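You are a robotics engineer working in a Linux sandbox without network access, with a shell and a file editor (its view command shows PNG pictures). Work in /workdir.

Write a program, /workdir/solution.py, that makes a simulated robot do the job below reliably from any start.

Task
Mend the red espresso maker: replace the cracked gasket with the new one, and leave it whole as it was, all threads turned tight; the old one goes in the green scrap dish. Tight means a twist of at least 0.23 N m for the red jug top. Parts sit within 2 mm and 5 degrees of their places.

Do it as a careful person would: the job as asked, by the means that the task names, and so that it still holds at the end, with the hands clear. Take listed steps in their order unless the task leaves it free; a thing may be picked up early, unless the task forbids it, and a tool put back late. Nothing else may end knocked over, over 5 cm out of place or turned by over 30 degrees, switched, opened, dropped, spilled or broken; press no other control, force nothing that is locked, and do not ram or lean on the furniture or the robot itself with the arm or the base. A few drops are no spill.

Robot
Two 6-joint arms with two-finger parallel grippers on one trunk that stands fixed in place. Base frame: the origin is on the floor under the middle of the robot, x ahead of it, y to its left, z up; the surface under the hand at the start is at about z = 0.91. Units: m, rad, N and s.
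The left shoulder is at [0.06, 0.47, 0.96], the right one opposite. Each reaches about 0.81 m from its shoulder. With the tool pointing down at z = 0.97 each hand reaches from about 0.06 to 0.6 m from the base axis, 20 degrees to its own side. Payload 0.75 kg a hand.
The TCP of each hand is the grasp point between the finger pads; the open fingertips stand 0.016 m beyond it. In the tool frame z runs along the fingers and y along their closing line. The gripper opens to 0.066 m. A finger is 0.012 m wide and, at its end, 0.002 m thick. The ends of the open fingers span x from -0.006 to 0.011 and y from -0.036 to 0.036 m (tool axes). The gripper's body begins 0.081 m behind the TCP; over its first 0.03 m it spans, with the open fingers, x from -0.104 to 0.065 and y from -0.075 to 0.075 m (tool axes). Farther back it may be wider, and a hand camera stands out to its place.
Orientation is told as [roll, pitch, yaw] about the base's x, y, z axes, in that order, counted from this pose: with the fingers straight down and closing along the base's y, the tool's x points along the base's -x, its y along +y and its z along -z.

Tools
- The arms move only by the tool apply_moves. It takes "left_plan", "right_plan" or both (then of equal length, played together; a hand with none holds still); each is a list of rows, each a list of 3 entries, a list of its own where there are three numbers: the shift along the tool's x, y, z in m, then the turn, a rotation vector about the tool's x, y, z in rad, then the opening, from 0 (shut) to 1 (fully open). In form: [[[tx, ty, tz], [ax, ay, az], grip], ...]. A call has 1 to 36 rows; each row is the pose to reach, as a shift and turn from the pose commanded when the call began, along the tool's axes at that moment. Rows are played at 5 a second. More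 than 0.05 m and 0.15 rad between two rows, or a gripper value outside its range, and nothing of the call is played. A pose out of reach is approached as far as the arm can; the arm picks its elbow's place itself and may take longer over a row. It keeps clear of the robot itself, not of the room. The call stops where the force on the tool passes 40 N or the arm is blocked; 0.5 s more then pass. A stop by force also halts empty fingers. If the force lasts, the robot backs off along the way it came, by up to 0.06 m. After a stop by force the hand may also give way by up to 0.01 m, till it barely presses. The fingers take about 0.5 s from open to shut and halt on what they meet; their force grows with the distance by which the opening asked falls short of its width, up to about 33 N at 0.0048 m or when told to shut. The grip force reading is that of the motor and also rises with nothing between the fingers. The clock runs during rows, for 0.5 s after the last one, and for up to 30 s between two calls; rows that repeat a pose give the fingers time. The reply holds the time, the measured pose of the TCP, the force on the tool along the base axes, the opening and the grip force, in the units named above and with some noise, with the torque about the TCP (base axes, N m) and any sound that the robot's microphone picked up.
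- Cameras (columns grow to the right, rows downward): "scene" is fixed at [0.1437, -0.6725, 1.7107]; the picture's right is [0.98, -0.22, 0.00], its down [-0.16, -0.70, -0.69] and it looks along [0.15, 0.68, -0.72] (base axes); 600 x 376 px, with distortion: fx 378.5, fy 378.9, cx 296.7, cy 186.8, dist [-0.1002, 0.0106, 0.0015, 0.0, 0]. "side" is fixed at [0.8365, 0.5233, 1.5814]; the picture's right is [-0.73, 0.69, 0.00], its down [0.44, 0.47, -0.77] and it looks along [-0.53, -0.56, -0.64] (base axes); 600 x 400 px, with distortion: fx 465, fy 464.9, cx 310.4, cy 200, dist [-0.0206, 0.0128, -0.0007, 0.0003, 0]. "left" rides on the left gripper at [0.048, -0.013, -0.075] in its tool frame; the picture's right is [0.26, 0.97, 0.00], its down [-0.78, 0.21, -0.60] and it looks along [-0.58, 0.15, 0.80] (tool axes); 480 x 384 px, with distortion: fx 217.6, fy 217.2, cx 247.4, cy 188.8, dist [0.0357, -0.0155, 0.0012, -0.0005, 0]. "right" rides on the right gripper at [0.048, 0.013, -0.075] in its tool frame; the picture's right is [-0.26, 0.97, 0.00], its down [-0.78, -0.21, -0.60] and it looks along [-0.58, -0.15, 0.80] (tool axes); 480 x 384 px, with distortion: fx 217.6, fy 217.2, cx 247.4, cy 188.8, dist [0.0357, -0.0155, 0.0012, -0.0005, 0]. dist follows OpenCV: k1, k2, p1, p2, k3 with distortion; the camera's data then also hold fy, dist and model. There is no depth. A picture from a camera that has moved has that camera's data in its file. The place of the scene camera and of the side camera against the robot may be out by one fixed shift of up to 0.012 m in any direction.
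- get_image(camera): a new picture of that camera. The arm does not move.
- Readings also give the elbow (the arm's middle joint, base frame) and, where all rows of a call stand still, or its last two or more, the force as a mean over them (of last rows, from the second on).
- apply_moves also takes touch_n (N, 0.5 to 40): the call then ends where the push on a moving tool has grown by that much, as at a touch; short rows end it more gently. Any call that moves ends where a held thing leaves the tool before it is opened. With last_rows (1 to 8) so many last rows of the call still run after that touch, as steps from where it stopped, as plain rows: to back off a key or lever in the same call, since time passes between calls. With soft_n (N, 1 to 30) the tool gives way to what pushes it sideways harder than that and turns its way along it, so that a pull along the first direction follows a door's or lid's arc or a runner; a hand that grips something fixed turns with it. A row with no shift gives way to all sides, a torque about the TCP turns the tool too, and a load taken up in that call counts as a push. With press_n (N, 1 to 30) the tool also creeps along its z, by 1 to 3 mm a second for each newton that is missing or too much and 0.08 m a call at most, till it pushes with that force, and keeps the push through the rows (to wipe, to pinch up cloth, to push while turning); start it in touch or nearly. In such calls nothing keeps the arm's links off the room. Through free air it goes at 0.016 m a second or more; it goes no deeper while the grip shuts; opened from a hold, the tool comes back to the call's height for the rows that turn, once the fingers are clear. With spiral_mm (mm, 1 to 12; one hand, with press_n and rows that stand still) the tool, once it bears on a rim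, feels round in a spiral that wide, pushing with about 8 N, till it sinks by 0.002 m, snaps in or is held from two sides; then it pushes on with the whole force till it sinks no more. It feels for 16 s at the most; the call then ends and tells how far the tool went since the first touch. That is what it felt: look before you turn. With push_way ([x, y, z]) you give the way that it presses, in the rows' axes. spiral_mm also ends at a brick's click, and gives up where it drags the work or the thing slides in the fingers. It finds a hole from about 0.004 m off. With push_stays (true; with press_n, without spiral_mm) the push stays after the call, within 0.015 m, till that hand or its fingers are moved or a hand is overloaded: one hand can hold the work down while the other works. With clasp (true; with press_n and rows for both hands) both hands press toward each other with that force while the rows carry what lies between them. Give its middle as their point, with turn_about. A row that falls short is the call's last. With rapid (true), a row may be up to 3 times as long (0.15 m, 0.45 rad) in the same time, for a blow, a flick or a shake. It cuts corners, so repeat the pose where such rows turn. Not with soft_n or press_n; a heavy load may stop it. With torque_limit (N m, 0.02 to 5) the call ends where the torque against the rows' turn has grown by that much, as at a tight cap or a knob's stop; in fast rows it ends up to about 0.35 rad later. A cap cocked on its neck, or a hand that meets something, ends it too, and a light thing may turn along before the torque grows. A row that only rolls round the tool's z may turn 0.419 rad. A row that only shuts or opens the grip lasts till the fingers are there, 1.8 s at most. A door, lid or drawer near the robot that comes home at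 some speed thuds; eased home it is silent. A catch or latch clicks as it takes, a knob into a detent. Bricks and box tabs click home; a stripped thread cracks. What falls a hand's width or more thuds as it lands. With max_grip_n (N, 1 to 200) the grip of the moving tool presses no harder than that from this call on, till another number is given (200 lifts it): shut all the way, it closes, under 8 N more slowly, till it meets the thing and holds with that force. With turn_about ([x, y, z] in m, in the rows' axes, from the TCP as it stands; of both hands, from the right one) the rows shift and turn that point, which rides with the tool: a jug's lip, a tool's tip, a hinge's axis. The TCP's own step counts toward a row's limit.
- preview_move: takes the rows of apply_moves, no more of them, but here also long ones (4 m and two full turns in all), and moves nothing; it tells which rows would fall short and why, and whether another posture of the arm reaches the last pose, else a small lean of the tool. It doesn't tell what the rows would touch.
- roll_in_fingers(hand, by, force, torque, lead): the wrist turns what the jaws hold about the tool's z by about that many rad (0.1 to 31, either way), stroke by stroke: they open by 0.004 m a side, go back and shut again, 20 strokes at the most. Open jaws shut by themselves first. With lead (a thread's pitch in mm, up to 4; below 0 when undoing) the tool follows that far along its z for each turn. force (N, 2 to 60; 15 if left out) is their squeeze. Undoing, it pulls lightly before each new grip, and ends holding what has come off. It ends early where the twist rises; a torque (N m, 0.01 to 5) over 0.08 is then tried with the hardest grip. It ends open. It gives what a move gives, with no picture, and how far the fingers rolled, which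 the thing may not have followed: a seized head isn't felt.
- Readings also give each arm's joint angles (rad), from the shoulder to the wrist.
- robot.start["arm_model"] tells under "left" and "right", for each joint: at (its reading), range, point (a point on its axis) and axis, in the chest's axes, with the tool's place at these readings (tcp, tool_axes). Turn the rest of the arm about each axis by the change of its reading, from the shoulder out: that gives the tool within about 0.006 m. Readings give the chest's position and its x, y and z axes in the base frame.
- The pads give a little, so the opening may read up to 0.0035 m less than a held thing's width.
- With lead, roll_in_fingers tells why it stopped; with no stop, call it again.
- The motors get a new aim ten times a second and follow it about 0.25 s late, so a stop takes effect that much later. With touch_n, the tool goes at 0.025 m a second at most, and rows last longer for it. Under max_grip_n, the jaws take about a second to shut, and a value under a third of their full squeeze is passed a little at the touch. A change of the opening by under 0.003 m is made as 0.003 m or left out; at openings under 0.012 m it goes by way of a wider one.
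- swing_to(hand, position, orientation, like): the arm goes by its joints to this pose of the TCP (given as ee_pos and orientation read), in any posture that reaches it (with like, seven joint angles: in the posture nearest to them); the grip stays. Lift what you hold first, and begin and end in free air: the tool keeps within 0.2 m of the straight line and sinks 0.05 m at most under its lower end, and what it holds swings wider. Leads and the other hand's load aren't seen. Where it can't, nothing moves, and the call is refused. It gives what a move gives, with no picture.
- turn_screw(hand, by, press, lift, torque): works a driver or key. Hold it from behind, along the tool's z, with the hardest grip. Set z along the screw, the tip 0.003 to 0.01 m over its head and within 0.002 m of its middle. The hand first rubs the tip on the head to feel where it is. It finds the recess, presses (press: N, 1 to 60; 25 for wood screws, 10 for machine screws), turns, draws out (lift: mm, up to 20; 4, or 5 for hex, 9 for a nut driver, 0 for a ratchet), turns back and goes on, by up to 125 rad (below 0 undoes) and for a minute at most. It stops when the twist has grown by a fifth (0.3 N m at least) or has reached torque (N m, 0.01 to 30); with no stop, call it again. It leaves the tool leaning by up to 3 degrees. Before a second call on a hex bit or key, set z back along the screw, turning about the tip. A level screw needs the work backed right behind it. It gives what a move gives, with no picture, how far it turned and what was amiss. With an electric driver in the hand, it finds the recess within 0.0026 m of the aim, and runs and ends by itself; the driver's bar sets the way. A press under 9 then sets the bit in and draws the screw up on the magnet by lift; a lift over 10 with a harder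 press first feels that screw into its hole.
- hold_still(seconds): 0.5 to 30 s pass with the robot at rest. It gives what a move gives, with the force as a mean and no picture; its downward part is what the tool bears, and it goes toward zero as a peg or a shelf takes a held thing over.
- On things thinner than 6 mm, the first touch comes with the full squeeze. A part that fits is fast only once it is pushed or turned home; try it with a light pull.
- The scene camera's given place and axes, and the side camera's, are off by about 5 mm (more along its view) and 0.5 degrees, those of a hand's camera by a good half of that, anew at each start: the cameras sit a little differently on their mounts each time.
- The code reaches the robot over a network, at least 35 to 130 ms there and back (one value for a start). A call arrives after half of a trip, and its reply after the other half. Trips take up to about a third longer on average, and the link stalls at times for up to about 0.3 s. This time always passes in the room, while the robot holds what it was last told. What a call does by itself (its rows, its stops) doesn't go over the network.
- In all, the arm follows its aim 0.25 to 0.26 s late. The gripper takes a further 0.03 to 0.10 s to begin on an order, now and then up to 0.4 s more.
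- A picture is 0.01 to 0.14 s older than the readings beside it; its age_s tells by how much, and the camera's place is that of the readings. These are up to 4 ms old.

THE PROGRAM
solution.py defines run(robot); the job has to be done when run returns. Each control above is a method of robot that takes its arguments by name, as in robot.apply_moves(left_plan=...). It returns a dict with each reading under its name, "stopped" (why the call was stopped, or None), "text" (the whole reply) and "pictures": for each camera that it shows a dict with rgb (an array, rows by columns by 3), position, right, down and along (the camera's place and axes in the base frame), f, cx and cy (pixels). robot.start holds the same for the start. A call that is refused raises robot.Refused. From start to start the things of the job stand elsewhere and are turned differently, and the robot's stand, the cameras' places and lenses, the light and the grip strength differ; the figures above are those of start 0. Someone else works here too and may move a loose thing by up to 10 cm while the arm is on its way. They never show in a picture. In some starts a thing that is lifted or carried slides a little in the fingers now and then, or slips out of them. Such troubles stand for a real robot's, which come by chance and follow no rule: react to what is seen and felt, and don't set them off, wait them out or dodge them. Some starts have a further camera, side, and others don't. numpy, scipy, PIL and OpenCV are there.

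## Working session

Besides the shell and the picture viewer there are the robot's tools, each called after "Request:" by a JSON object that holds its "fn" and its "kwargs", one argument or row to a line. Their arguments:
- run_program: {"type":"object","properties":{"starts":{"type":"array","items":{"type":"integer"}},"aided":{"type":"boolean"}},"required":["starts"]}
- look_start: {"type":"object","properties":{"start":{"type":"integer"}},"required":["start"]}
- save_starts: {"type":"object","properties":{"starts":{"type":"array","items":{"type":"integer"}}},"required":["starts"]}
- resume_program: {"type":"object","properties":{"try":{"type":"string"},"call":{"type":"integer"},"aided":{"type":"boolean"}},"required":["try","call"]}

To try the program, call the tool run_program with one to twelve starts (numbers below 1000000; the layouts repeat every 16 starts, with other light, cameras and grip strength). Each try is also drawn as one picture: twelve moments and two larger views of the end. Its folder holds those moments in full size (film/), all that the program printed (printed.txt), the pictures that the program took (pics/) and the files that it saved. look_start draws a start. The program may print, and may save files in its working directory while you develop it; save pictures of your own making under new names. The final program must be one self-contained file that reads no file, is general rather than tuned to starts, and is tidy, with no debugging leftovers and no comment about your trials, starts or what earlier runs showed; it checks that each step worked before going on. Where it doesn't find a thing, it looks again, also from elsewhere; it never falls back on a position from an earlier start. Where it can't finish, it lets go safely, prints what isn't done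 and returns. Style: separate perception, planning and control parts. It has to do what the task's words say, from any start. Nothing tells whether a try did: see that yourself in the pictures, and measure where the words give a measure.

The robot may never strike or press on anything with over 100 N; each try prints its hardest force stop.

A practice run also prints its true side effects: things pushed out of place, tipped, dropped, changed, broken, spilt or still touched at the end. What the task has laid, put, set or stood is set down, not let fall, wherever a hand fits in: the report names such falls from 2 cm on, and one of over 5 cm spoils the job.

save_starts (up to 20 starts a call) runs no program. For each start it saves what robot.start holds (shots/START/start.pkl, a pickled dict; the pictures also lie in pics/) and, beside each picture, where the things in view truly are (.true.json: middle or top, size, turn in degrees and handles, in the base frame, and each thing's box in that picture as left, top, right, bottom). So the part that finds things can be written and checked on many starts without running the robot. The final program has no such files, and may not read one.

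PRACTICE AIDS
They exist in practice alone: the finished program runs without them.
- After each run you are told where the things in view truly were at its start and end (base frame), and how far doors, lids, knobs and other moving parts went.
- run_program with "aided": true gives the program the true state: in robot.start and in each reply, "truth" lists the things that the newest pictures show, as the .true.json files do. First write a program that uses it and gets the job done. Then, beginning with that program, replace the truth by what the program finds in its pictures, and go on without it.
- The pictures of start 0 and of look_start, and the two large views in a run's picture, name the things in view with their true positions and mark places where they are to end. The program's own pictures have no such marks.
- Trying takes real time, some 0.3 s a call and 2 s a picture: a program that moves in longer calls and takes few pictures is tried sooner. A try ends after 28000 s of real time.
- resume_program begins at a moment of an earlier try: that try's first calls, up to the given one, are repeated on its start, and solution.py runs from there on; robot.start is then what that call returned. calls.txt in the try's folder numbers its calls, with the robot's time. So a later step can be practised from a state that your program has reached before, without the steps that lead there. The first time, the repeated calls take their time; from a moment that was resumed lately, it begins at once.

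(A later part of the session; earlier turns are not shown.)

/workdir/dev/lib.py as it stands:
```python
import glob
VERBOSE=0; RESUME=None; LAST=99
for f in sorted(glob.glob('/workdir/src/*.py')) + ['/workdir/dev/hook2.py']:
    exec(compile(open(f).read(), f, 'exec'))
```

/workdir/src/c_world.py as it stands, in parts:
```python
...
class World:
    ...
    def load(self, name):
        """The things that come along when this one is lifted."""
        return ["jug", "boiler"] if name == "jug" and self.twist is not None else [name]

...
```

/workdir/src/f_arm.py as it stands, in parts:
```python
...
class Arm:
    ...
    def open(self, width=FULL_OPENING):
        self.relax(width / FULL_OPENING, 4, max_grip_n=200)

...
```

```bash
cd /workdir; cat runs/042_start2/printed.txt | head -120; cat dev/vw.py dev/lg.py
```

```text
0 == STEP 0 find the things pics 0 0s clock 0.0000
14 size 1.0056 0.9182
14 == STEP 1 take the jug off pics 7 44s clock 18.6000
14 setup left (357.0 190.1 h0.0 t0.0 y15) 48.0000
14 carry jug left True (357.0 190.1 h0.0 t0.0 y15)
30 jug height -0.0005
52 holder 0.0624
63 crank 0.1200 0.3599 0.0624 T [0.367, 0.196, 1.013] y-159.0 t0 [0.959, 1.067] T [0.356, 0.192, 0.939] y-165.0 t0 [0.91, 0.968]
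64 crank 0.2400 0.2991 0.0624 T [0.366, 0.197, 1.013] y-152.0 t0 [0.959, 1.067] T [0.356, 0.192, 0.939] y-165.0 t0 [0.91, 0.968]
65 crank 0.3600 0.2380 0.0624 T [0.365, 0.198, 1.013] y-145.0 t0 [0.96, 1.067] T [0.356, 0.192, 0.939] y-165.0 t0 [0.91, 0.968]
66 crank 0.4800 0.0274 0.0624 T [0.364, 0.199, 1.013] y-136.0 t0 [0.96, 1.067] T [0.355, 0.192, 0.939] y-165.0 t0 [0.91, 0.968]
67 crank 0.7800 0.0365 0.0624 T [0.361, 0.201, 1.013] y-120.0 t0 [0.96, 1.067] T [0.355, 0.192, 0.939] y-165.0 t0 [0.91, 0.968]
68 crank 1.0800 0.0873 0.0624 T [0.358, 0.202, 1.014] y-103.0 t0 [0.96, 1.067] T [0.355, 0.191, 0.939] y-165.0 t0 [0.91, 0.968]
69 crank 1.2500 0.1065 0.0624 T [0.356, 0.202, 1.014] y-93.0 t0 [0.96, 1.067] T [0.355, 0.191, 0.939] y-165.0 t0 [0.91, 0.968]
85 twirl 4.3897 0.0974 0.0024
98 twirl 4.3897 0.1508 0.0023
101 band [-0.03 -0.03 -0.03 -0.02 -0.05 -0.08 -0.    0.2   0.47  0.57  0.44  0.2   0.06  0.01 -0.01 -0.03 -0.03 -0.    0.06]
109 jug height -0.0003
113 == STEP 2 lay the filter plate aside pics 26 353s clock 165.8000
113 carry plate left True (500.0 405.0 h3.1 t0.0 y45)
134 == STEP 3 put the cracked gasket in the dish pics 30 399s clock 196.0000
144 pinch 0.0002 0.0622 0.0624 0.0036 13.6000
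145 STOPPED stopped in row 3 (left hand): the held thing left the tool; the commanded pose is now the measured one
156    settle True 7 [-0.5 -0.   0.2] mm [-1.3  0.7 -0.1] deg
157 pinch 0.0005 0.0622 0.0633 0.0000 26.0000
167    settle True 7 [ 1.9 -0.4  0.1] mm [-1.2 -0.5  0.5] deg
168 pinch 0.0008 0.0616 0.0619 0.0043 14.0000
172 carry old gasket left True (363.0 347.0 h7.5 t0.0 y0)
189 == STEP 4 fit the new gasket pics 39 519s clock 271.2000
189 carry new gasket left True (353.7 192.6 h62.5 t0.0 y15)
215 == STEP 5 put the filter plate back pics 44 579s clock 306.9000
215 carry plate left True (352.8 192.4 h64.4 t0.0 y15)
226 STOPPED stopped in row 12 (left hand): the held thing left the tool; the commanded pose is now the measured one
229 SETBACK the plate is not where it was
231 carry plate left True (352.8 192.4 h64.4 t0.0 y-15)
258 centre 0.0568
269 centre 0.0568
272 == STEP 6 put the jug back pics 55 704s clock 387.0000
274 valve (354.2 191.1 h0.0 t0.0 y27) None
274 carry jug left True (354.2 191.1 h6.0 t0.0 y-119)
284 STOPPED stopped in row 5 (left hand): the held thing left the tool; the commanded pose is now the measured one
287 SETBACK the jug is not where it was
292 valve (354.2 191.1 h0.0 t0.0 y26) None
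292 carry jug left True (354.2 191.1 h6.0 t0.0 y-120)
301 STOPPED stopped in row 5 (left hand): the held thing left the tool; the commanded pose is now the measured one
304 SETBACK the jug is not where it was
309 valve (354.2 191.1 h0.0 t0.0 y26) None
309 carry jug left True (354.2 191.1 h6.0 t0.0 y-119)
319 STOPPED stopped in row 6 (left hand): the held thing left the tool; the commanded pose is now the measured one
322 SETBACK the jug is not where it was
325    recheck jug False (307.5 113.7 h-49.0 t0.0 y123) T [0.092, 0.038, 0.87] y-77.0 t87 [0.821, 0.918]
327    recheck jug False (307.5 113.7 h-49.0 t0.0 y123) T [0.092, 0.038, 0.87] y-77.0 t87 [0.821, 0.918]
329    recheck jug False (307.5 113.7 h-49.0 t0.0 y123) T [0.092, 0.038, 0.87] y-77.0 t87 [0.821, 0.918]
331    recheck jug False (307.5 113.7 h-49.0 t0.0 y123) T [0.092, 0.038, 0.87] y-77.0 t87 [0.821, 0.918]
333    recheck jug False (307.5 113.7 h-49.0 t0.0 y123) T [0.092, 0.038, 0.87] y-77.0 t87 [0.821, 0.918]
335    recheck jug False (307.5 113.7 h-49.0 t0.0 y123) T [0.092, 0.038, 0.87] y-77.0 t87 [0.821, 0.918]
337    recheck jug False (307.5 113.7 h-49.0 t0.0 y123) T [0.092, 0.038, 0.87] y-77.0 t87 [0.821, 0.918]
339    recheck jug False (307.5 113.7 h-49.0 t0.0 y123) T [0.092, 0.038, 0.87] y-77.0 t87 [0.821, 0.918]
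341    recheck jug False (307.5 113.7 h-49.0 t0.0 y123) T [0.092, 0.038, 0.87] y-77.0 t87 [0.821, 0.918]
343    recheck jug False (307.5 113.7 h-49.0 t0.0 y123) T [0.092, 0.038, 0.87] y-77.0 t87 [0.821, 0.918]
345    recheck jug False (307.5 113.7 h-49.0 t0.0 y123) T [0.092, 0.038, 0.87] y-77.0 t87 [0.821, 0.918]
348    recheck jug False (307.5 113.7 h-49.0 t0.0 y123) T [0.092, 0.038, 0.87] y-77.0 t87 [0.821, 0.918]
350    recheck jug False (307.5 113.7 h-49.0 t0.0 y123) T [0.092, 0.038, 0.87] y-77.0 t87 [0.821, 0.918]
353    recheck jug False (307.5 113.7 h-49.0 t0.0 y123) T [0.092, 0.038, 0.87] y-77.0 t87 [0.821, 0.918]
353 == TROUBLE the jug is not to be found
  File "solution.py", line 2477, in run
    say('== STEP', k, what, 'pics', ROBOT.pics, '%.0fs' % (time.time() - t0), 'clock', job.link.readings['clock']); save(job, 'state%d.pkl' % k); job.persist(step)
                                                                                                                                                  ~~~~~~~~~~~^^^^^^
  File "solution.py", line 2368, in persist
    self.hands.search(setback.name)
    ~~~~~~~~~~~~~~~~~^^^^^^^^^^^^^^
  File "solution.py", line 1868, in search
    raise Trouble(f"the {name} is not to be found")

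353 TIME 862 cpu 59 {'swing_to': 163, 'get_image': 108, 'apply_moves': 531}
exec(open('/workdir/dev/lib.py').read())
def rundir(run): return sorted(glob.glob('/workdir/runs/%s*' % run))[-1]
def views(run): return fetch(rundir(run) + '/views.pkl')
def state(run, k='X'): return fetch(rundir(run) + '/state%s.pkl' % k)
def draw(v, sets=(), scale=2, crop=None, gamma=0.7):
    im = (255 * (v.rgb / 255.) ** gamma).astype(np.uint8)
    im = cv2.resize(im, None, fx=scale, fy=scale, interpolation=cv2.INTER_CUBIC)
    for pts, col in sets:
        for u in v.project(np.asarray(pts).reshape(-1, 3)):
            if abs(u).max() < 5000: cv2.circle(im, tuple(((u + 0.5) * scale - 0.5).round().astype(int).tolist()), 1, col, -1)
    if crop is not None:
        c = ((v.project(crop[0]) + 0.5) * scale).astype(int); h = crop[1]
        im = cv2.copyMakeBorder(im, 2 * h, 2 * h, 2 * h, 2 * h, cv2.BORDER_CONSTANT)[c[1] + h:c[1] + 3 * h, c[0] + h:c[0] + 3 * h].copy()
    cv2.putText(im, '%s %s' % (getattr(v, 'n', ''), v.camera), (4, 14), 0, 0.5, (255, 255, 0), 1)
    return im
def sheet(ims, cols, out='/workdir/pics/m.png'):
    h = max(i.shape[0] for i in ims); w = max(i.shape[1] for i in ims)
    M = np.zeros((h * ((len(ims) + cols - 1) // cols), w * cols, 3), np.uint8)
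    for k, i in enumerate(ims): M[k // cols * h:k // cols * h + i.shape[0], k % cols * w:k % cols * w + i.shape[1]] = i
    cv2.imwrite(out, M[..., ::-1])
if __name__ == '__main__' and len(sys.argv) > 2 and sys.argv[0].endswith('vw.py'):
    lo, hi = int(sys.argv[2]), int(sys.argv[3]); vs = [v for v in views(sys.argv[1]) if lo <= v.n <= hi]
    sheet([draw(v, scale=float(sys.argv[4]) if len(sys.argv) > 4 else 1) for v in vs], min(len(vs), int(sys.argv[5]) if len(sys.argv) > 5 else 4))
import pickle,sys,glob
log=pickle.load(open(sorted(glob.glob('/workdir/runs/%s*'%sys.argv[1]))[-1]+'/log.pkl','rb'))
for n,name,k,r in log:
    if int(sys.argv[2])<=n<=int(sys.argv[3]):
        h=sys.argv[4] if len(sys.argv)>4 else 'left'
        if h=='text': print(n,name,k,r['text'])
        else: print(n,name[:5],{a:b for a,b in k.items() if a in('max_grip_n','camera','hand','touch_n')},r.get('clock'),r.get(h+'_ee_pos'),'F',r.get(h+'_force'),'T',r.get(h+'_torque'),'o',r.get(h+'_opening'),r.get(h+'_grasp_force'),'q',r.get(h+'_joint angles'))
```

```bash
cd /workdir; head -40 runs/042_start3/printed.txt; head -40 runs/042_start4/printed.txt
```

```text
0 == STEP 0 find the things pics 0 0s clock 0.0000
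14 size 0.9876 0.9400
14 == STEP 1 take the jug off pics 7 47s clock 19.6000
14 setup left (425.0 165.0 h0.0 t0.0 y63) 96.0000
14 carry jug left True (425.0 165.0 h0.0 t0.0 y63)
30 jug height 0.0009
54 holder 0.0625
66 crank 0.1200 0.3167 0.0625 T [0.433, 0.173, 1.013] y-112.0 t0 [0.96, 1.067] T [0.428, 0.162, 0.939] y-118.0 t0 [0.91, 0.968]
67 crank 0.2400 0.2430 0.0625 T [0.431, 0.173, 1.013] y-104.0 t0 [0.96, 1.067] T [0.428, 0.162, 0.939] y-118.0 t0 [0.91, 0.968]
68 crank 0.3600 0.2130 0.0625 T [0.43, 0.173, 1.013] y-97.0 t0 [0.96, 1.067] T [0.428, 0.162, 0.939] y-118.0 t0 [0.91, 0.968]
69 crank 0.4800 0.0919 0.0625 T [0.428, 0.173, 1.013] y-89.0 t0 [0.96, 1.067] T [0.428, 0.162, 0.939] y-118.0 t0 [0.91, 0.968]
70 crank 0.7800 0.0161 0.0625 T [0.425, 0.173, 1.013] y-72.0 t0 [0.96, 1.067] T [0.428, 0.162, 0.939] y-118.0 t0 [0.91, 0.968]
71 crank 1.0800 0.1104 0.0625 T [0.422, 0.171, 1.014] y-55.0 t0 [0.96, 1.067] T [0.428, 0.162, 0.939] y-118.0 t0 [0.91, 0.968]
72 crank 1.2500 0.1369 0.0625 T [0.42, 0.17, 1.014] y-46.0 t0 [0.96, 1.067] T [0.428, 0.162, 0.939] y-118.0 t0 [0.91, 0.968]
88 twirl 4.3915 0.1349 0.0028
100 twirl 4.3915 0.0616 0.0021
103 band [-0.08 -0.08 -0.07 -0.07 -0.07 -0.08 -0.04  0.12  0.4   0.56  0.48  0.26  0.08 -0.   -0.03 -0.03 -0.02  0.05  0.08]
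110 jug height 0.0003
114 == STEP 2 lay the filter plate aside pics 26 361s clock 176.0000
114 carry plate left True (320.0 135.0 h3.1 t0.0 y45)
134 == STEP 3 put the cracked gasket in the dish pics 30 404s clock 204.3000
170    settle True 26 [0.1 0.4 0.1] mm [ 0.3  0.6 -0.1] deg
171 pinch 0.0002 0.0623 0.0625 0.0036 11.4000
172 STOPPED stopped in row 3 (left hand): the held thing left the tool; the commanded pose is now the measured one
187    settle True 11 [0.1 0.1 0.2] mm [-0.  -0.1 -0.1] deg
188 pinch 0.0005 0.0622 0.0624 0.0041 12.7000
192 carry old gasket left True (456.0 335.0 h7.5 t0.0 y75)
211 == STEP 4 fit the new gasket pics 38 576s clock 322.2000
211 carry new gasket left True (418.0 161.3 h62.5 t0.0 y18)
236 == STEP 5 put the filter plate back pics 43 628s clock 356.6000
236 carry plate left True (418.1 161.6 h64.4 t0.0 y63)
270 centre 0.0563
280 centre 0.0565
283 == STEP 6 put the jug back pics 51 743s clock 425.2000
285 valve (418.6 162.4 h0.0 t0.0 y83) None
285 carry jug left True (418.6 162.4 h6.0 t0.0 y-63)
307 jug height 0.0007
311 == STEP 7 screw the jug tight pics 58 809s clock 467.2000
320 twirl -4.5761 0.0972 -0.0029
332 twirl -4.5761 0.1112 -0.0033
0 == STEP 0 find the things pics 0 0s clock 0.0000
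14 size 0.9929 0.9455
14 == STEP 1 take the jug off pics 7 44s clock 19.4000
14 setup left (357.8 214.2 h0.0 t0.0 y15) 48.0000
14 carry jug left True (357.8 214.2 h0.0 t0.0 y15)
31 jug height -0.0001
58    settle True 10 [-0.2  0.5 -0.1] mm [ 0.2  0.  -0.1] deg
59 holder 0.0623
70 crank 0.1200 0.2447 0.0623 T [0.363, 0.219, 1.013] y-157.0 t0 [0.959, 1.067] T [0.352, 0.215, 0.939] y-164.0 t0 [0.91, 0.968]
71 crank 0.2400 0.1519 0.0623 T [0.362, 0.22, 1.013] y-150.0 t0 [0.96, 1.067] T [0.352, 0.215, 0.939] y-164.0 t0 [0.91, 0.968]
72 crank 0.3600 0.1973 0.0623 T [0.362, 0.221, 1.013] y-143.0 t0 [0.96, 1.067] T [0.352, 0.215, 0.939] y-164.0 t0 [0.91, 0.968]
73 crank 0.4800 0.0292 0.0623 T [0.36, 0.223, 1.013] y-134.0 t0 [0.96, 1.067] T [0.352, 0.215, 0.939] y-164.0 t0 [0.91, 0.968]
74 crank 0.7800 0.0398 0.0623 T [0.358, 0.224, 1.013] y-118.0 t0 [0.96, 1.067] T [0.352, 0.215, 0.939] y-164.0 t0 [0.91, 0.968]
75 crank 1.0800 0.0566 0.0623 T [0.354, 0.225, 1.014] y-101.0 t0 [0.96, 1.067] T [0.352, 0.215, 0.939] y-164.0 t0 [0.91, 0.968]
76 crank 1.2500 0.0813 0.0623 T [0.353, 0.226, 1.014] y-91.0 t0 [0.96, 1.067] T [0.352, 0.214, 0.939] y-164.0 t0 [0.91, 0.968]
92 twirl 4.3888 0.1247 0.0022
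105 twirl 4.3888 0.1074 0.0025
108 band [-0.09 -0.1  -0.09 -0.09 -0.1  -0.1  -0.06  0.13  0.39  0.5   0.38  0.16  0.02 -0.04 -0.06 -0.05 -0.02 -0.   -0.  ]
117 jug height -0.0010
121 == STEP 2 lay the filter plate aside pics 26 362s clock 184.4000
121 carry plate left True (290.0 285.0 h3.1 t0.0 y-45)
144 == STEP 3 put the cracked gasket in the dish pics 30 408s clock 218.7000
155 pinch 0.0002 0.0624 0.0631 0.0004 0.0000
165 STOPPED stopped in row 3 (left hand): the held thing left the tool; the commanded pose is now the measured one
166 pinch 0.0005 0.0618 0.0634 0.0000 23.9000
171 pinch 0.0008 0.0617 0.0618 0.0038 12.5000
172 STOPPED stopped in row 5 (left hand): the held thing left the tool; the commanded pose is now the measured one
181 pinch 0.0011 0.0616 0.0616 0.0042 15.1000
185 carry old gasket left True (396.0 356.0 h7.5 t0.0 y45)
202 == STEP 4 fit the new gasket pics 40 528s clock 296.1000
202 carry new gasket left True (346.9 206.6 h62.5 t0.0 y17)
225 == STEP 5 put the filter plate back pics 45 580s clock 326.9000
225 carry plate left True (346.4 206.5 h64.4 t0.0 y-73)
255 centre 0.0566
267 centre 0.0566
270 == STEP 6 put the jug back pics 53 676s clock 386.2000
272 valve (345.8 207.4 h0.0 t0.0 y29) None
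272 carry jug left True (345.8 207.4 h6.0 t0.0 y-117)
293 jug height -0.0001
297 == STEP 7 screw the jug tight pics 60 745s clock 425.9000
```

View /workdir/runs/042_start2/film.png

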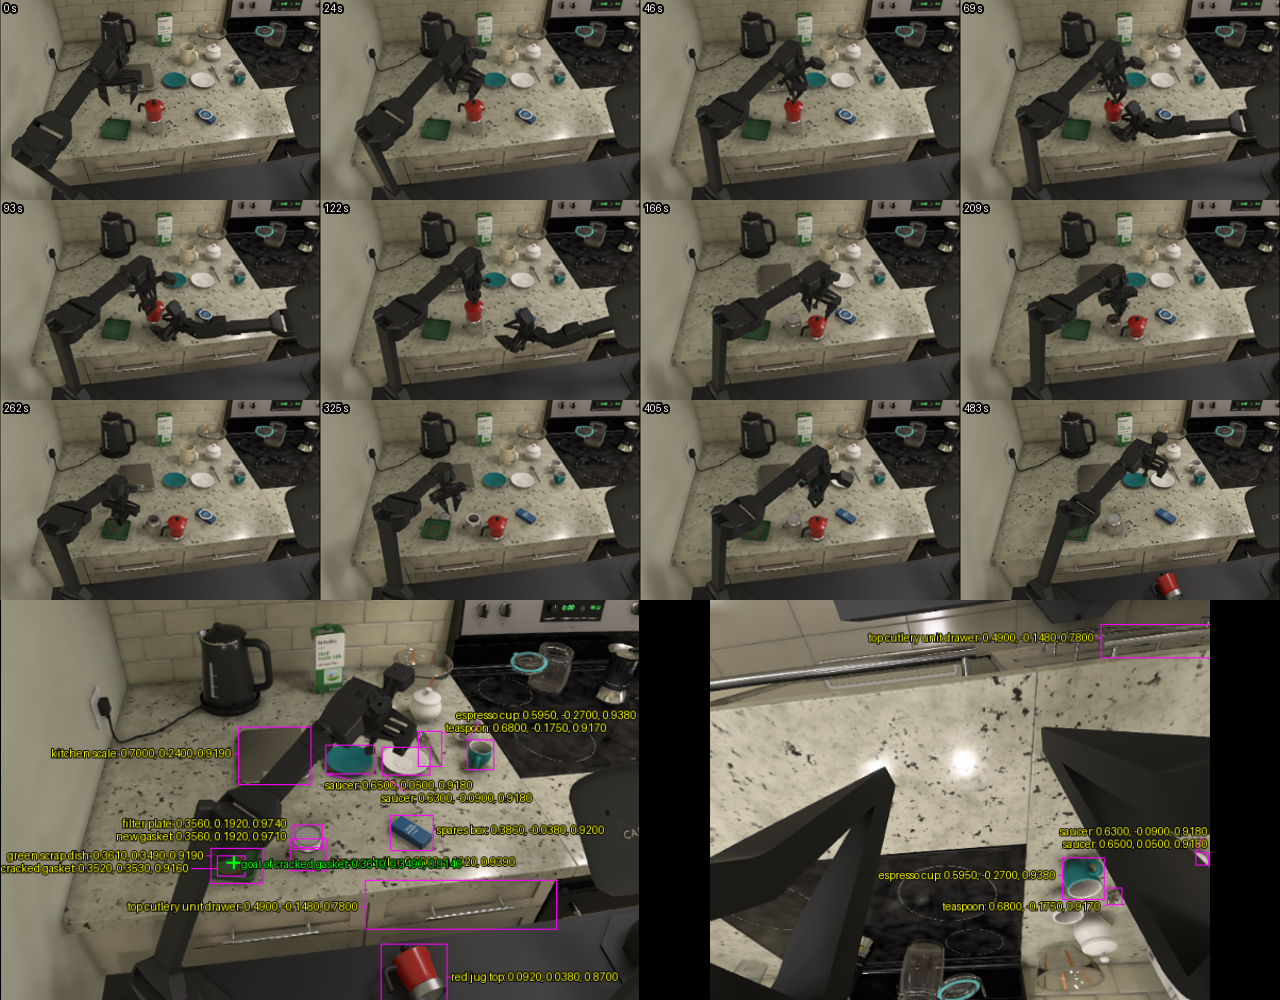

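```bash
cd /workdir; python3 dev/lg.py 042_start2 274 322 | cut -c1-220; python3 dev/vw.py 042_start2 274 325 0.8 4
```

```text
274 get_i {'camera': 'left'} None None F None T None o None None q None
275 swing {'hand': 'left'} 391.5 [0.3046, 0.1041, 1.0475] F [-4.1, 5.8, -3.6] T [0.17, 0.07, -0.02] o 0.0657 0.0 q [0.984, 0.264, 0.0, 1.264, -0.009, 1.59, -1.15]
276 apply {'max_grip_n': 200} 392.9 [0.3042, 0.1034, 1.0472] F [-2.3, 2.8, -2.9] T [-0.17, -0.06, 0.01] o 0.0327 0.1 q [0.988, 0.265, 0.0, 1.262, -0.009, 1.592, -1.152]
277 get_i {'camera': 'left'} None None F None T None o None None q None
278 apply {} 394.6 [0.3039, 0.1021, 1.0235] F [2.7, -3.6, 0.5] T [0.04, -0.07, -0.04] o 0.0327 0.1 q [0.99, 0.265, 0.0, 1.34, -0.01, 1.508, -1.079]
279 apply {} 395.4 [0.304, 0.102, 1.0235] F [2.8, -3.2, 1.8] T [0.21, 0.07, 0.02] o 0.0327 0.0 q [0.99, 0.265, 0.0, 1.342, -0.01, 1.508, -1.079]
280 get_i {'camera': 'left'} None None F None T None o None None q None
281 apply {} 397.6 [0.303, 0.103, 1.0175] F [1.7, -1.9, -1.6] T [-0.11, -0.01, -0.01] o 0.0327 0.1 q [0.99, 0.265, 0.0, 1.361, -0.01, 1.492, -1.093]
282 apply {} 399.2 [0.3028, 0.1024, 1.0206] F [0.2, -0.8, -0.2] T [-0.11, 0.03, 0.03] o 0.0327 0.2 q [0.991, 0.258, 0.0, 1.363, -0.01, 1.487, -1.101]
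283 apply {'max_grip_n': 200} 400.6 [0.3027, 0.1024, 1.0206] F [3.4, -3.3, 3.4] T [0.08, 0.14, -0.02] o 0.0152 33.2 q [0.991, 0.257, 0.0, 1.363, -0.01, 1.487, -1.101]
284 apply {} 402.6 [0.3063, 0.1117, 1.1] F [2.3, -3.7, 2.6] T [0.12, 0.1, 0.0] o 0.0 25.4 q [0.974, 0.258, 0.0, 1.094, -0.012, 1.751, -0.925]
285 swing {'hand': 'left'} 403.4 [0.3062, 0.1117, 1.1] F [0.2, 1.2, -2.2] T [-0.11, -0.09, -0.02] o 0.0 25.5 q [0.974, 0.258, 0.0, 1.094, -0.012, 1.751, -0.925]
286 apply {'max_grip_n': 200} 404.9 [0.3062, 0.1118, 1.1001] F [1.9, -2.2, 0.4] T [-0.07, -0.03, -0.01] o 0.033 0.1 q [0.974, 0.258, 0.0, 1.094, -0.012, 1.751, -0.925]
287 apply {} 406.3 [0.3059, 0.1124, 1.1261] F [-5.1, 7.3, -5.8] T [-0.16, -0.07, 0.0] o 0.033 0.1 q [0.974, 0.286, 0.0, 0.963, -0.012, 1.854, -0.925]
288 swing {'hand': 'left'} 407.7 [0.3108, 0.1083, 1.109] F [0.8, -2.1, 4.4] T [0.17, 0.04, 0.01] o 0.033 0.0 q [0.967, 0.302, 0.0, 0.998, -0.005, 1.819, -0.002]
289 apply {'max_grip_n': 200} 409.1 [0.3109, 0.1082, 1.1088] F [0.7, -2.3, 0.8] T [-0.08, 0.01, 0.0] o 0.066 0.0 q [0.967, 0.302, 0.0, 0.998, -0.003, 1.817, 0.0]
290 get_i {'camera': 'left'} None None F None T None o None None q None
291 swing {'hand': 'left'} 411.4 [0.3389, 0.2206, 1.1045] F [4.6, -6.3, 3.2] T [0.04, 0.19, 0.02] o 0.066 0.0 q [0.735, 0.045, 0.0, 1.367, -0.01, 1.705, -0.382]
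292 get_i {'camera': 'left'} None None F None T None o None None q None
293 swing {'hand': 'left'} 413.6 [0.2998, 0.1014, 1.0469] F [-4.0, 5.9, -2.3] T [0.14, 0.12, 0.02] o 0.066 0.1 q [0.998, 0.262, 0.0, 1.269, -0.009, 1.587, -1.047]
294 apply {'max_grip_n': 200} 414.9 [0.2997, 0.101, 1.0464] F [0.4, 0.3, -1.1] T [-0.2, -0.04, 0.0] o 0.033 0.0 q [0.998, 0.264, 0.0, 1.267, -0.009, 1.588, -1.047]
295 get_i {'camera': 'left'} None None F None T None o None None q None
296 apply {} 416.7 [0.3015, 0.1026, 1.0225] F [5.1, -8.5, 3.0] T [0.21, 0.08, -0.01] o 0.033 0.0 q [0.993, 0.264, 0.0, 1.347, -0.009, 1.51, -1.059]
297 apply {} 417.5 [0.3016, 0.103, 1.0222] F [-1.3, 2.0, -1.6] T [-0.12, -0.06, -0.03] o 0.033 0.0 q [0.993, 0.264, 0.0, 1.349, -0.009, 1.51, -1.059]
298 get_i {'camera': 'left'} None None F None T None o None None q None
299 apply {} 419.6 [0.3005, 0.1021, 1.0205] F [0.8, -1.6, -0.3] T [-0.01, 0.0, -0.01] o 0.033 0.0 q [0.997, 0.264, 0.0, 1.354, -0.009, 1.503, -1.058]
300 apply {'max_grip_n': 200} 421.0 [0.3008, 0.1022, 1.0204] F [3.1, -5.4, 4.3] T [0.28, 0.18, 0.03] o 0.0152 33.4 q [0.995, 0.262, 0.0, 1.354, -0.007, 1.501, -1.059]
301 apply {} 422.9 [0.3065, 0.1117, 1.1009] F [2.9, -4.9, 3.9] T [0.13, 0.11, 0.01] o 0.0 25.5 q [0.972, 0.264, 0.0, 1.082, -0.007, 1.763, -0.915]
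302 swing {'hand': 'left'} 423.7 [0.3065, 0.1117, 1.1008] F [-0.3, 0.9, -2.0] T [-0.15, 0.0, -0.01] o 0.0 25.7 q [0.972, 0.264, 0.0, 1.084, -0.007, 1.761, -0.915]
303 apply {'max_grip_n': 200} 425.2 [0.3064, 0.1117, 1.1009] F [1.7, -1.7, 1.4] T [-0.08, -0.02, -0.04] o 0.033 0.2 q [0.972, 0.264, 0.0, 1.084, -0.007, 1.763, -0.915]
304 apply {} 426.6 [0.3063, 0.112, 1.1268] F [-4.4, 8.4, -6.8] T [-0.15, -0.11, -0.01] o 0.033 0.0 q [0.972, 0.295, 0.0, 0.948, -0.007, 1.868, -0.915]
305 swing {'hand': 'left'} 428.0 [0.3108, 0.1069, 1.1088] F [-0.2, -1.5, 4.2] T [0.16, 0.12, -0.03] o 0.033 0.1 q [0.97, 0.307, 0.0, 0.991, -0.009, 1.819, -0.002]
306 apply {'max_grip_n': 200} 429.4 [0.3106, 0.1073, 1.1082] F [-1.3, 3.4, -3.8] T [-0.17, -0.07, 0.0] o 0.066 0.1 q [0.97, 0.309, 0.0, 0.991, -0.009, 1.824, 0.0]
307 get_i {'camera': 'left'} None None F None T None o None None q None
308 swing {'hand': 'left'} 431.6 [0.3383, 0.2205, 1.1055] F [5.2, -5.2, 3.6] T [0.1, 0.11, 0.04] o 0.066 0.0 q [0.735, 0.042, 0.0, 1.368, -0.009, 1.703, -0.394]
309 get_i {'camera': 'left'} None None F None T None o None None q None
310 swing {'hand': 'left'} 433.8 [0.3, 0.1009, 1.0466] F [-4.8, 6.3, -3.0] T [0.15, 0.16, 0.0] o 0.066 0.2 q [0.998, 0.262, 0.0, 1.271, -0.009, 1.583, -1.056]
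311 apply {'max_grip_n': 200} 435.2 [0.3001, 0.1002, 1.047] F [0.0, 0.7, -2.0] T [-0.15, -0.07, -0.03] o 0.033 0.1 q [0.998, 0.264, 0.0, 1.265, -0.009, 1.587, -1.059]
312 get_i {'camera': 'left'} None None F None T None o None None q None
313 apply {} 437.0 [0.3011, 0.1015, 1.0235] F [3.2, -5.7, 3.1] T [0.15, 0.16, -0.03] o 0.033 0.1 q [0.997, 0.264, 0.0, 1.342, -0.01, 1.511, -1.023]
314 apply {} 437.7 [0.301, 0.1016, 1.0235] F [-1.2, 3.2, -4.3] T [-0.13, -0.06, 0.01] o 0.033 0.0 q [0.997, 0.264, 0.0, 1.342, -0.01, 1.511, -1.018]
315 get_i {'camera': 'left'} None None F None T None o None None q None
316 apply {} 439.9 [0.3014, 0.1, 1.0226] F [1.8, -4.0, 3.3] T [0.11, 0.16, -0.01] o 0.033 0.0 q [0.997, 0.264, 0.0, 1.346, -0.01, 1.499, -1.038]
317 apply {} 441.5 [0.3009, 0.1008, 1.0187] F [0.8, 0.2, -1.9] T [-0.16, -0.06, -0.01] o 0.033 0.0 q [0.997, 0.264, 0.0, 1.36, -0.01, 1.491, -1.047]
318 apply {'max_grip_n': 200} 442.8 [0.3003, 0.1017, 1.0191] F [-3.1, 4.5, 0.1] T [-0.19, -0.08, 0.0] o 0.0152 32.8 q [0.997, 0.264, 0.0, 1.358, -0.01, 1.497, -1.047]
319 apply {} 444.4 [0.3052, 0.1107, 1.0977] F [-0.4, 0.1, -1.3] T [-0.16, -0.08, -0.01] o 0.0 26.2 q [0.976, 0.267, 0.0, 1.089, -0.009, 1.759, -0.815]
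320 swing {'hand': 'left'} 445.2 [0.3057, 0.1112, 1.0978] F [0.6, 0.0, -1.4] T [-0.12, 0.0, 0.0] o 0.0 25.8 q [0.974, 0.267, 0.0, 1.089, -0.009, 1.759, -0.81]
321 apply {'max_grip_n': 200} 446.5 [0.3057, 0.1111, 1.098] F [-2.6, 2.5, -3.5] T [-0.17, -0.07, -0.02] o 0.033 0.0 q [0.974, 0.267, 0.0, 1.089, -0.009, 1.759, -0.812]
322 apply {} 447.9 [0.3058, 0.1116, 1.1244] F [-6.0, 7.2, -7.1] T [-0.18, -0.1, 0.0] o 0.033 0.0 q [0.974, 0.297, 0.0, 0.955, -0.009, 1.866, -0.812]
```

View /workdir/pics/m.png

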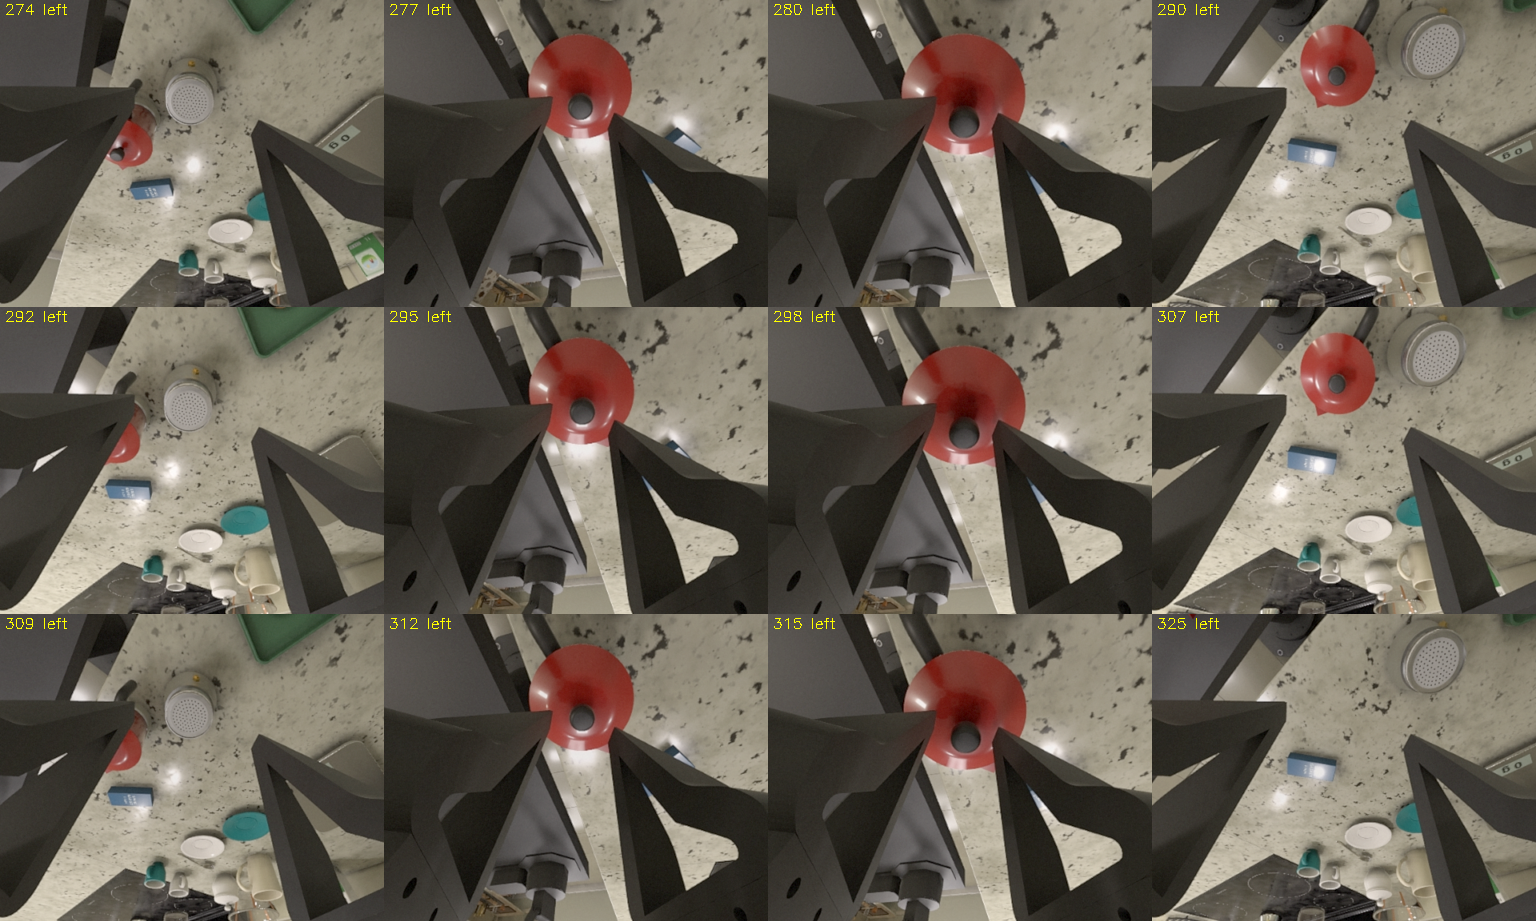

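```bash
cd /workdir; grep -n "^ *28[2-5]\b" runs/042_start2/calls.txt | cut -c1-400; cat > dev/tt.py <<'E'
import pickle,sys,glob
log=pickle.load(open(sorted(glob.glob('/workdir/runs/%s*'%sys.argv[1]))[-1]+'/log.pkl','rb'))
for n,name,k,r in log:
    if int(sys.argv[2])<=n<=int(sys.argv[3]):
        h=sys.argv[5] if len(sys.argv)>5 else 'left'
        print(n,name[:5],r.get(h+'_ee_pos'),r.get(h+'_orientation'),r.get(h+'_opening'),[(t.get('centre'),t.get('yaw'),t.get('tilt'),t.get('foot_top_z')) for t in r.get('truth') or [] if sys.argv[4] in t['name']])
E
python3 dev/tt.py 042_start2 274 322 "jug top"; python3 dev/tt.py 042_start2 220 232 "plate"; grep -n "def between" -A14 src/a_geometry.py; sed -n 75,125p src/e_plans.py
```

```text
282:282 399.2 s apply_moves
283:283 400.6 s apply_moves
284:284 402.6 s apply_moves
285:285 403.4 s swing_to
274 get_i None None None [([0.303, 0.119, 0.963], -76.0, 0, [0.91, 1.017])]
275 swing [0.3046, 0.1041, 1.0475] [0.026, -0.004, -2.134] 0.0657 [([0.303, 0.119, 0.963], -76.0, 0, [0.91, 1.017])]
276 apply [0.3042, 0.1034, 1.0472] [0.025, -0.002, -2.138] 0.0327 [([0.303, 0.119, 0.963], -76.0, 0, [0.91, 1.017])]
277 get_i None None None [([0.303, 0.119, 0.963], -76.0, 0, [0.91, 1.017])]
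278 apply [0.3039, 0.1021, 1.0235] [0.028, -0.003, -2.07] 0.0327 [([0.303, 0.119, 0.963], -76.0, 0, [0.91, 1.017])]
279 apply [0.304, 0.102, 1.0235] [0.028, -0.003, -2.068] 0.0327 [([0.303, 0.119, 0.963], -76.0, 0, [0.91, 1.017])]
280 get_i None None None [([0.303, 0.119, 0.963], -76.0, 0, [0.91, 1.017])]
281 apply [0.303, 0.103, 1.0175] [0.024, -0.002, -2.082] 0.0327 [([0.303, 0.119, 0.963], -76.0, 0, [0.91, 1.017])]
282 apply [0.3028, 0.1024, 1.0206] [0.035, -0.007, -2.093] 0.0327 [([0.303, 0.119, 0.963], -76.0, 0, [0.91, 1.017])]
283 apply [0.3027, 0.1024, 1.0206] [0.035, -0.007, -2.095] 0.0152 [([0.303, 0.119, 0.964], -76.0, 0, [0.91, 1.018])]
284 apply [0.3063, 0.1117, 1.1] [0.038, -0.014, -1.895] 0.0 [([0.3, 0.118, 0.963], -73.0, 0, [0.91, 1.017])]
285 swing [0.3062, 0.1117, 1.1] [0.038, -0.014, -1.895] 0.0 [([0.3, 0.118, 0.963], -73.0, 0, [0.91, 1.017])]
286 apply [0.3062, 0.1118, 1.1001] [0.038, -0.014, -1.895] 0.033 [([0.3, 0.118, 0.963], -73.0, 0, [0.91, 1.017])]
287 apply [0.3059, 0.1124, 1.1261] [0.038, -0.016, -1.895] 0.033 [([0.3, 0.118, 0.963], -73.0, 0, [0.91, 1.017])]
288 swing [0.3108, 0.1083, 1.109] [0.005, -0.024, -0.967] 0.033 [([0.3, 0.118, 0.963], -73.0, 0, [0.91, 1.017])]
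289 apply [0.3109, 0.1082, 1.1088] [0.004, -0.024, -0.965] 0.066 [([0.3, 0.118, 0.963], -73.0, 0, [0.91, 1.017])]
290 get_i None None None [([0.3, 0.118, 0.963], -73.0, 0, [0.91, 1.017])]
291 swing [0.3389, 0.2206, 1.1045] [0.019, -0.019, -1.115] 0.066 [([0.3, 0.118, 0.963], -73.0, 0, [0.91, 1.017])]
292 get_i None None None [([0.3, 0.118, 0.963], -73.0, 0, [0.91, 1.017])]
293 swing [0.2998, 0.1014, 1.0469] [0.025, -0.005, -2.044] 0.066 [([0.3, 0.118, 0.963], -73.0, 0, [0.91, 1.017])]
294 apply [0.2997, 0.101, 1.0464] [0.025, -0.005, -2.045] 0.033 [([0.3, 0.118, 0.963], -73.0, 0, [0.91, 1.017])]
295 get_i None None None [([0.3, 0.118, 0.963], -73.0, 0, [0.91, 1.017])]
296 apply [0.3015, 0.1026, 1.0225] [0.023, -0.003, -2.053] 0.033 [([0.3, 0.118, 0.963], -73.0, 0, [0.91, 1.017])]
297 apply [0.3016, 0.103, 1.0222] [0.023, -0.003, -2.053] 0.033 [([0.3, 0.118, 0.963], -73.0, 0, [0.91, 1.017])]
298 get_i None None None [([0.3, 0.118, 0.963], -73.0, 0, [0.91, 1.017])]
299 apply [0.3005, 0.1021, 1.0205] [0.023, -0.003, -2.053] 0.033 [([0.3, 0.118, 0.963], -73.0, 0, [0.91, 1.017])]
300 apply [0.3008, 0.1022, 1.0204] [0.023, -0.005, -2.053] 0.0152 [([0.3, 0.118, 0.964], -73.0, 0, [0.91, 1.018])]
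301 apply [0.3065, 0.1117, 1.1009] [0.03, -0.014, -1.885] 0.0 [([0.3, 0.117, 0.963], -72.0, 0, [0.91, 1.017])]
302 swing [0.3065, 0.1117, 1.1008] [0.03, -0.014, -1.885] 0.0 [([0.3, 0.117, 0.963], -72.0, 0, [0.91, 1.017])]
303 apply [0.3064, 0.1117, 1.1009] [0.03, -0.014, -1.885] 0.033 [([0.3, 0.117, 0.963], -72.0, 0, [0.91, 1.017])]
304 apply [0.3063, 0.112, 1.1268] [0.03, -0.014, -1.883] 0.033 [([0.3, 0.117, 0.963], -72.0, 0, [0.91, 1.017])]
305 swing [0.3108, 0.1069, 1.1088] [0.007, -0.025, -0.971] 0.033 [([0.3, 0.117, 0.963], -72.0, 0, [0.91, 1.017])]
306 apply [0.3106, 0.1073, 1.1082] [0.009, -0.017, -0.967] 0.066 [([0.3, 0.117, 0.963], -72.0, 0, [0.91, 1.017])]
307 get_i None None None [([0.3, 0.117, 0.963], -72.0, 0, [0.91, 1.017])]
308 swing [0.3383, 0.2205, 1.1055] [0.017, -0.023, -1.128] 0.066 [([0.3, 0.117, 0.963], -72.0, 0, [0.91, 1.017])]
309 get_i None None None [([0.3, 0.117, 0.963], -72.0, 0, [0.91, 1.017])]
310 swing [0.3, 0.1009, 1.0466] [0.026, -0.007, -2.052] 0.066 [([0.3, 0.117, 0.963], -72.0, 0, [0.91, 1.017])]
311 apply [0.3001, 0.1002, 1.047] [0.028, -0.007, -2.058] 0.033 [([0.3, 0.117, 0.963], -72.0, 0, [0.91, 1.017])]
312 get_i None None None [([0.3, 0.117, 0.963], -72.0, 0, [0.91, 1.017])]
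313 apply [0.3011, 0.1015, 1.0235] [0.024, -0.005, -2.018] 0.033 [([0.3, 0.117, 0.963], -72.0, 0, [0.91, 1.017])]
314 apply [0.301, 0.1016, 1.0235] [0.025, -0.004, -2.014] 0.033 [([0.3, 0.117, 0.963], -72.0, 0, [0.91, 1.017])]
315 get_i None None None [([0.3, 0.117, 0.963], -72.0, 0, [0.91, 1.017])]
316 apply [0.3014, 0.1, 1.0226] [0.033, -0.009, -2.035] 0.033 [([0.3, 0.117, 0.963], -72.0, 0, [0.91, 1.017])]
317 apply [0.3009, 0.1008, 1.0187] [0.03, -0.005, -2.043] 0.033 [([0.3, 0.117, 0.963], -72.0, 0, [0.91, 1.017])]
318 apply [0.3003, 0.1017, 1.0191] [0.024, -0.004, -2.044] 0.0152 [([0.3, 0.118, 0.964], -72.0, 0, [0.91, 1.018])]
319 apply [0.3052, 0.1107, 1.0977] [0.025, -0.012, -1.789] 0.0 [([0.096, 0.042, 0.869], -77.0, 86, [0.826, 0.913])]
320 swing [0.3057, 0.1112, 1.0978] [0.024, -0.012, -1.78] 0.0 [([0.092, 0.038, 0.87], -77.0, 87, [0.821, 0.918])]
321 apply [0.3057, 0.1111, 1.098] [0.024, -0.012, -1.782] 0.033 [([0.092, 0.038, 0.87], -77.0, 87, [0.821, 0.918])]
322 apply [0.3058, 0.1116, 1.1244] [0.024, -0.012, -1.782] 0.033 [([0.092, 0.038, 0.87], -77.0, 87, [0.821, 0.918])]
220 apply [0.5059, 0.4099, 0.9324] [-0.014, 0.098, 0.773] 0.066 [([0.503, 0.406, 0.913], -123.0, 0, [0.91, 0.915])]
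221 apply [0.5058, 0.4095, 0.9343] [-0.019, 0.094, 0.771] 0.066 [([0.503, 0.406, 0.913], -123.0, 0, [0.91, 0.915])]
222 get_i None None None [([0.503, 0.406, 0.913], -123.0, 0, [0.91, 0.915])]
223 apply [0.5059, 0.4093, 0.9271] [-0.009, 0.103, 0.773] 0.066 [([0.503, 0.406, 0.913], -123.0, 0, [0.91, 0.915])]
224 apply [0.5069, 0.4104, 0.9276] [-0.01, 0.101, 0.775] 0.066 [([0.503, 0.406, 0.913], -123.0, 0, [0.91, 0.915])]
225 apply [0.5076, 0.4106, 0.9286] [-0.012, 0.099, 0.775] 0.0545 [([0.503, 0.406, 0.913], -123.0, 0, [0.91, 0.916])]
226 apply [0.4159, 0.2772, 0.9717] [-0.012, 0.106, 0.455] 0.0314 [([0.436, 0.308, 0.913], -140.0, 0, [0.91, 0.915])]
227 swing [0.4159, 0.2772, 0.9718] [-0.012, 0.106, 0.455] 0.0191 [([0.436, 0.308, 0.913], -140.0, 0, [0.91, 0.915])]
228 apply [0.4159, 0.2772, 0.9716] [-0.012, 0.105, 0.455] 0.066 [([0.436, 0.308, 0.913], -140.0, 0, [0.91, 0.915])]
229 apply [0.416, 0.2775, 0.9977] [-0.016, 0.103, 0.459] 0.066 [([0.436, 0.308, 0.913], -140.0, 0, [0.91, 0.915])]
230 swing [0.4136, 0.2711, 1.0227] [0.011, -0.028, -0.519] 0.066 [([0.436, 0.308, 0.913], -140.0, 0, [0.91, 0.915])]
231 get_i None None None [([0.436, 0.308, 0.913], -140.0, 0, [0.91, 0.915])]
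232 swing [0.44, 0.3093, 0.9512] [-0.014, 0.092, 0.512] 0.066 [([0.436, 0.308, 0.913], -140.0, 0, [0.91, 0.915])]
138:def between(first, last, stride, twist):
139-    """Poses along the straight way from the first to the last, which is among them."""
140-    step = first.step_to(last)
141-    count = max(1, math.ceil(max(norm(step[:3]) / stride, norm(step[3:]) / twist)))
142-    return [first.nudged(step * k / count) for k in range(1, count + 1)]
143-
144-
145-def apart(first, second):
146-    """The distance between two poses, seen from above."""
147-    return norm((first.p - second.p)[:2])
148-
149-
# of the last look over its seat, that from which it is let go, the tool's pitches to choose from, and the slack on
# each of the tool's axes.
Style = namedtuple("Style", "opening depth force widths hover near seat_near drop pitches slack")
FLAT_PITCHES = [LEVEL_PITCH + lean for lean in (0, 0.15, -0.15, 0.3, -0.3, 0.45)]
RING_STYLE = Style(0.015, 0.0023, 12, (0.0038, 0.0056), 0.025, 0.006, 0.006, 0.0015, FLAT_PITCHES,
                   np.array([0.0015, 0.0007, 0.0005, 0.015, 0.02, 0.04]))
STYLES = {"jug": Style(0.033, 0.0, 200, (0.013, 0.017), 0.028, 0.004, 0.016, 0.0, [0, -0.15, -0.3, -0.45, -0.6],
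                       np.array([0.001, 0.001, 0.0012, 0.008, 0.008, 0.05])),
          "plate": Style(FULL_OPENING, 0.0012, 10, (0.053, 0.0575), 0.025, 0.007, 0.005, 0.0005, FLAT_PITCHES,
                         np.array([0.002, 0.0007, 0.0005, 0.007, 0.02, 0.05])),
          "old gasket": RING_STYLE,
          "new gasket": RING_STYLE._replace(widths=(0.0029, 0.0052))}
SEAT_SLACK = np.array([0.0005, 0.0005, 0.0006, 0.008, 0.008, 0.01])


def grip_on(name, hand, pitch):
    """The tool's pose in a thing's frame: on the jug's knob, across the plate, or on a gasket's wall with the
    gasket on the side that the hand's camera faces."""
    axes = tool_axes(0, pitch, 0)
    if name == "jug":
        return Pose(UP * KNOB_HEIGHT - axes @ KNOB_IN_HAND, axes)
    corners = TIP_CORNERS @ axes.T
    dipped = np.maximum(corners[:, 2].min() + 0.0025 - corners[:, 2], 0)
    tip = np.r_[dipped @ corners[:, :2] / dipped.sum(), corners[:, 2].min()]
    aside = 0.0 if name == "plate" else 0.0255 if hand == "right" else -0.0255
    return Pose(np.array([0, aside, -STYLES[name].depth]) - tip, axes)


def holder_pose(boiler, way, back=0.0):
    """Nearly level fingers round the boiler's waist, pointing along a bearing; or drawn back from there."""
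    axes = tool_axes(0, HOLD_PITCH - math.pi / 2, way)
    rise = 0.5 * max(0.0, back - 0.06)
    return Pose(boiler.p + UP * (HOLD_HEIGHT + rise) + heading(way) * (HOLD_DEPTH - back) - axes @ FINGERTIP, axes)


class Spanner(namedtuple("Spanner", "sense flipped")):
    """The open hand as a spanner: one finger behind the handle, one against the lid's rim. Sense 1 loosens. Flipped,
    the two fingers change places."""

    def pose(self, jug, angle=0.0, slack=0.0, up=0.0):
        grip = Pose([0.0265, self.sense * 0.0142, 0.1315 + up], tool_axes(0, 0, self.sense * (math.radians(219.2) - slack)))
        tool = jug.spun(self.sense * angle) @ grip
        return tool @ Pose([0.008, 0, 0]).spun(math.pi) if self.flipped else tool

    def stroke(self, chain, jug, span):
        """How far, up to a span, an arm can turn the jug in this way."""
        last = chain.posture(self.pose(jug, 0, SPANNER_SLACK, 0.022))
        for angle in np.linspace(0, span, 2 + int(span / 0.1)):
            q = chain.posture(self.pose(jug, angle))
            if q is None or last is None or abs(q[5] - last[5]) > 1:
                return max(0.0, angle - 0.15)
```

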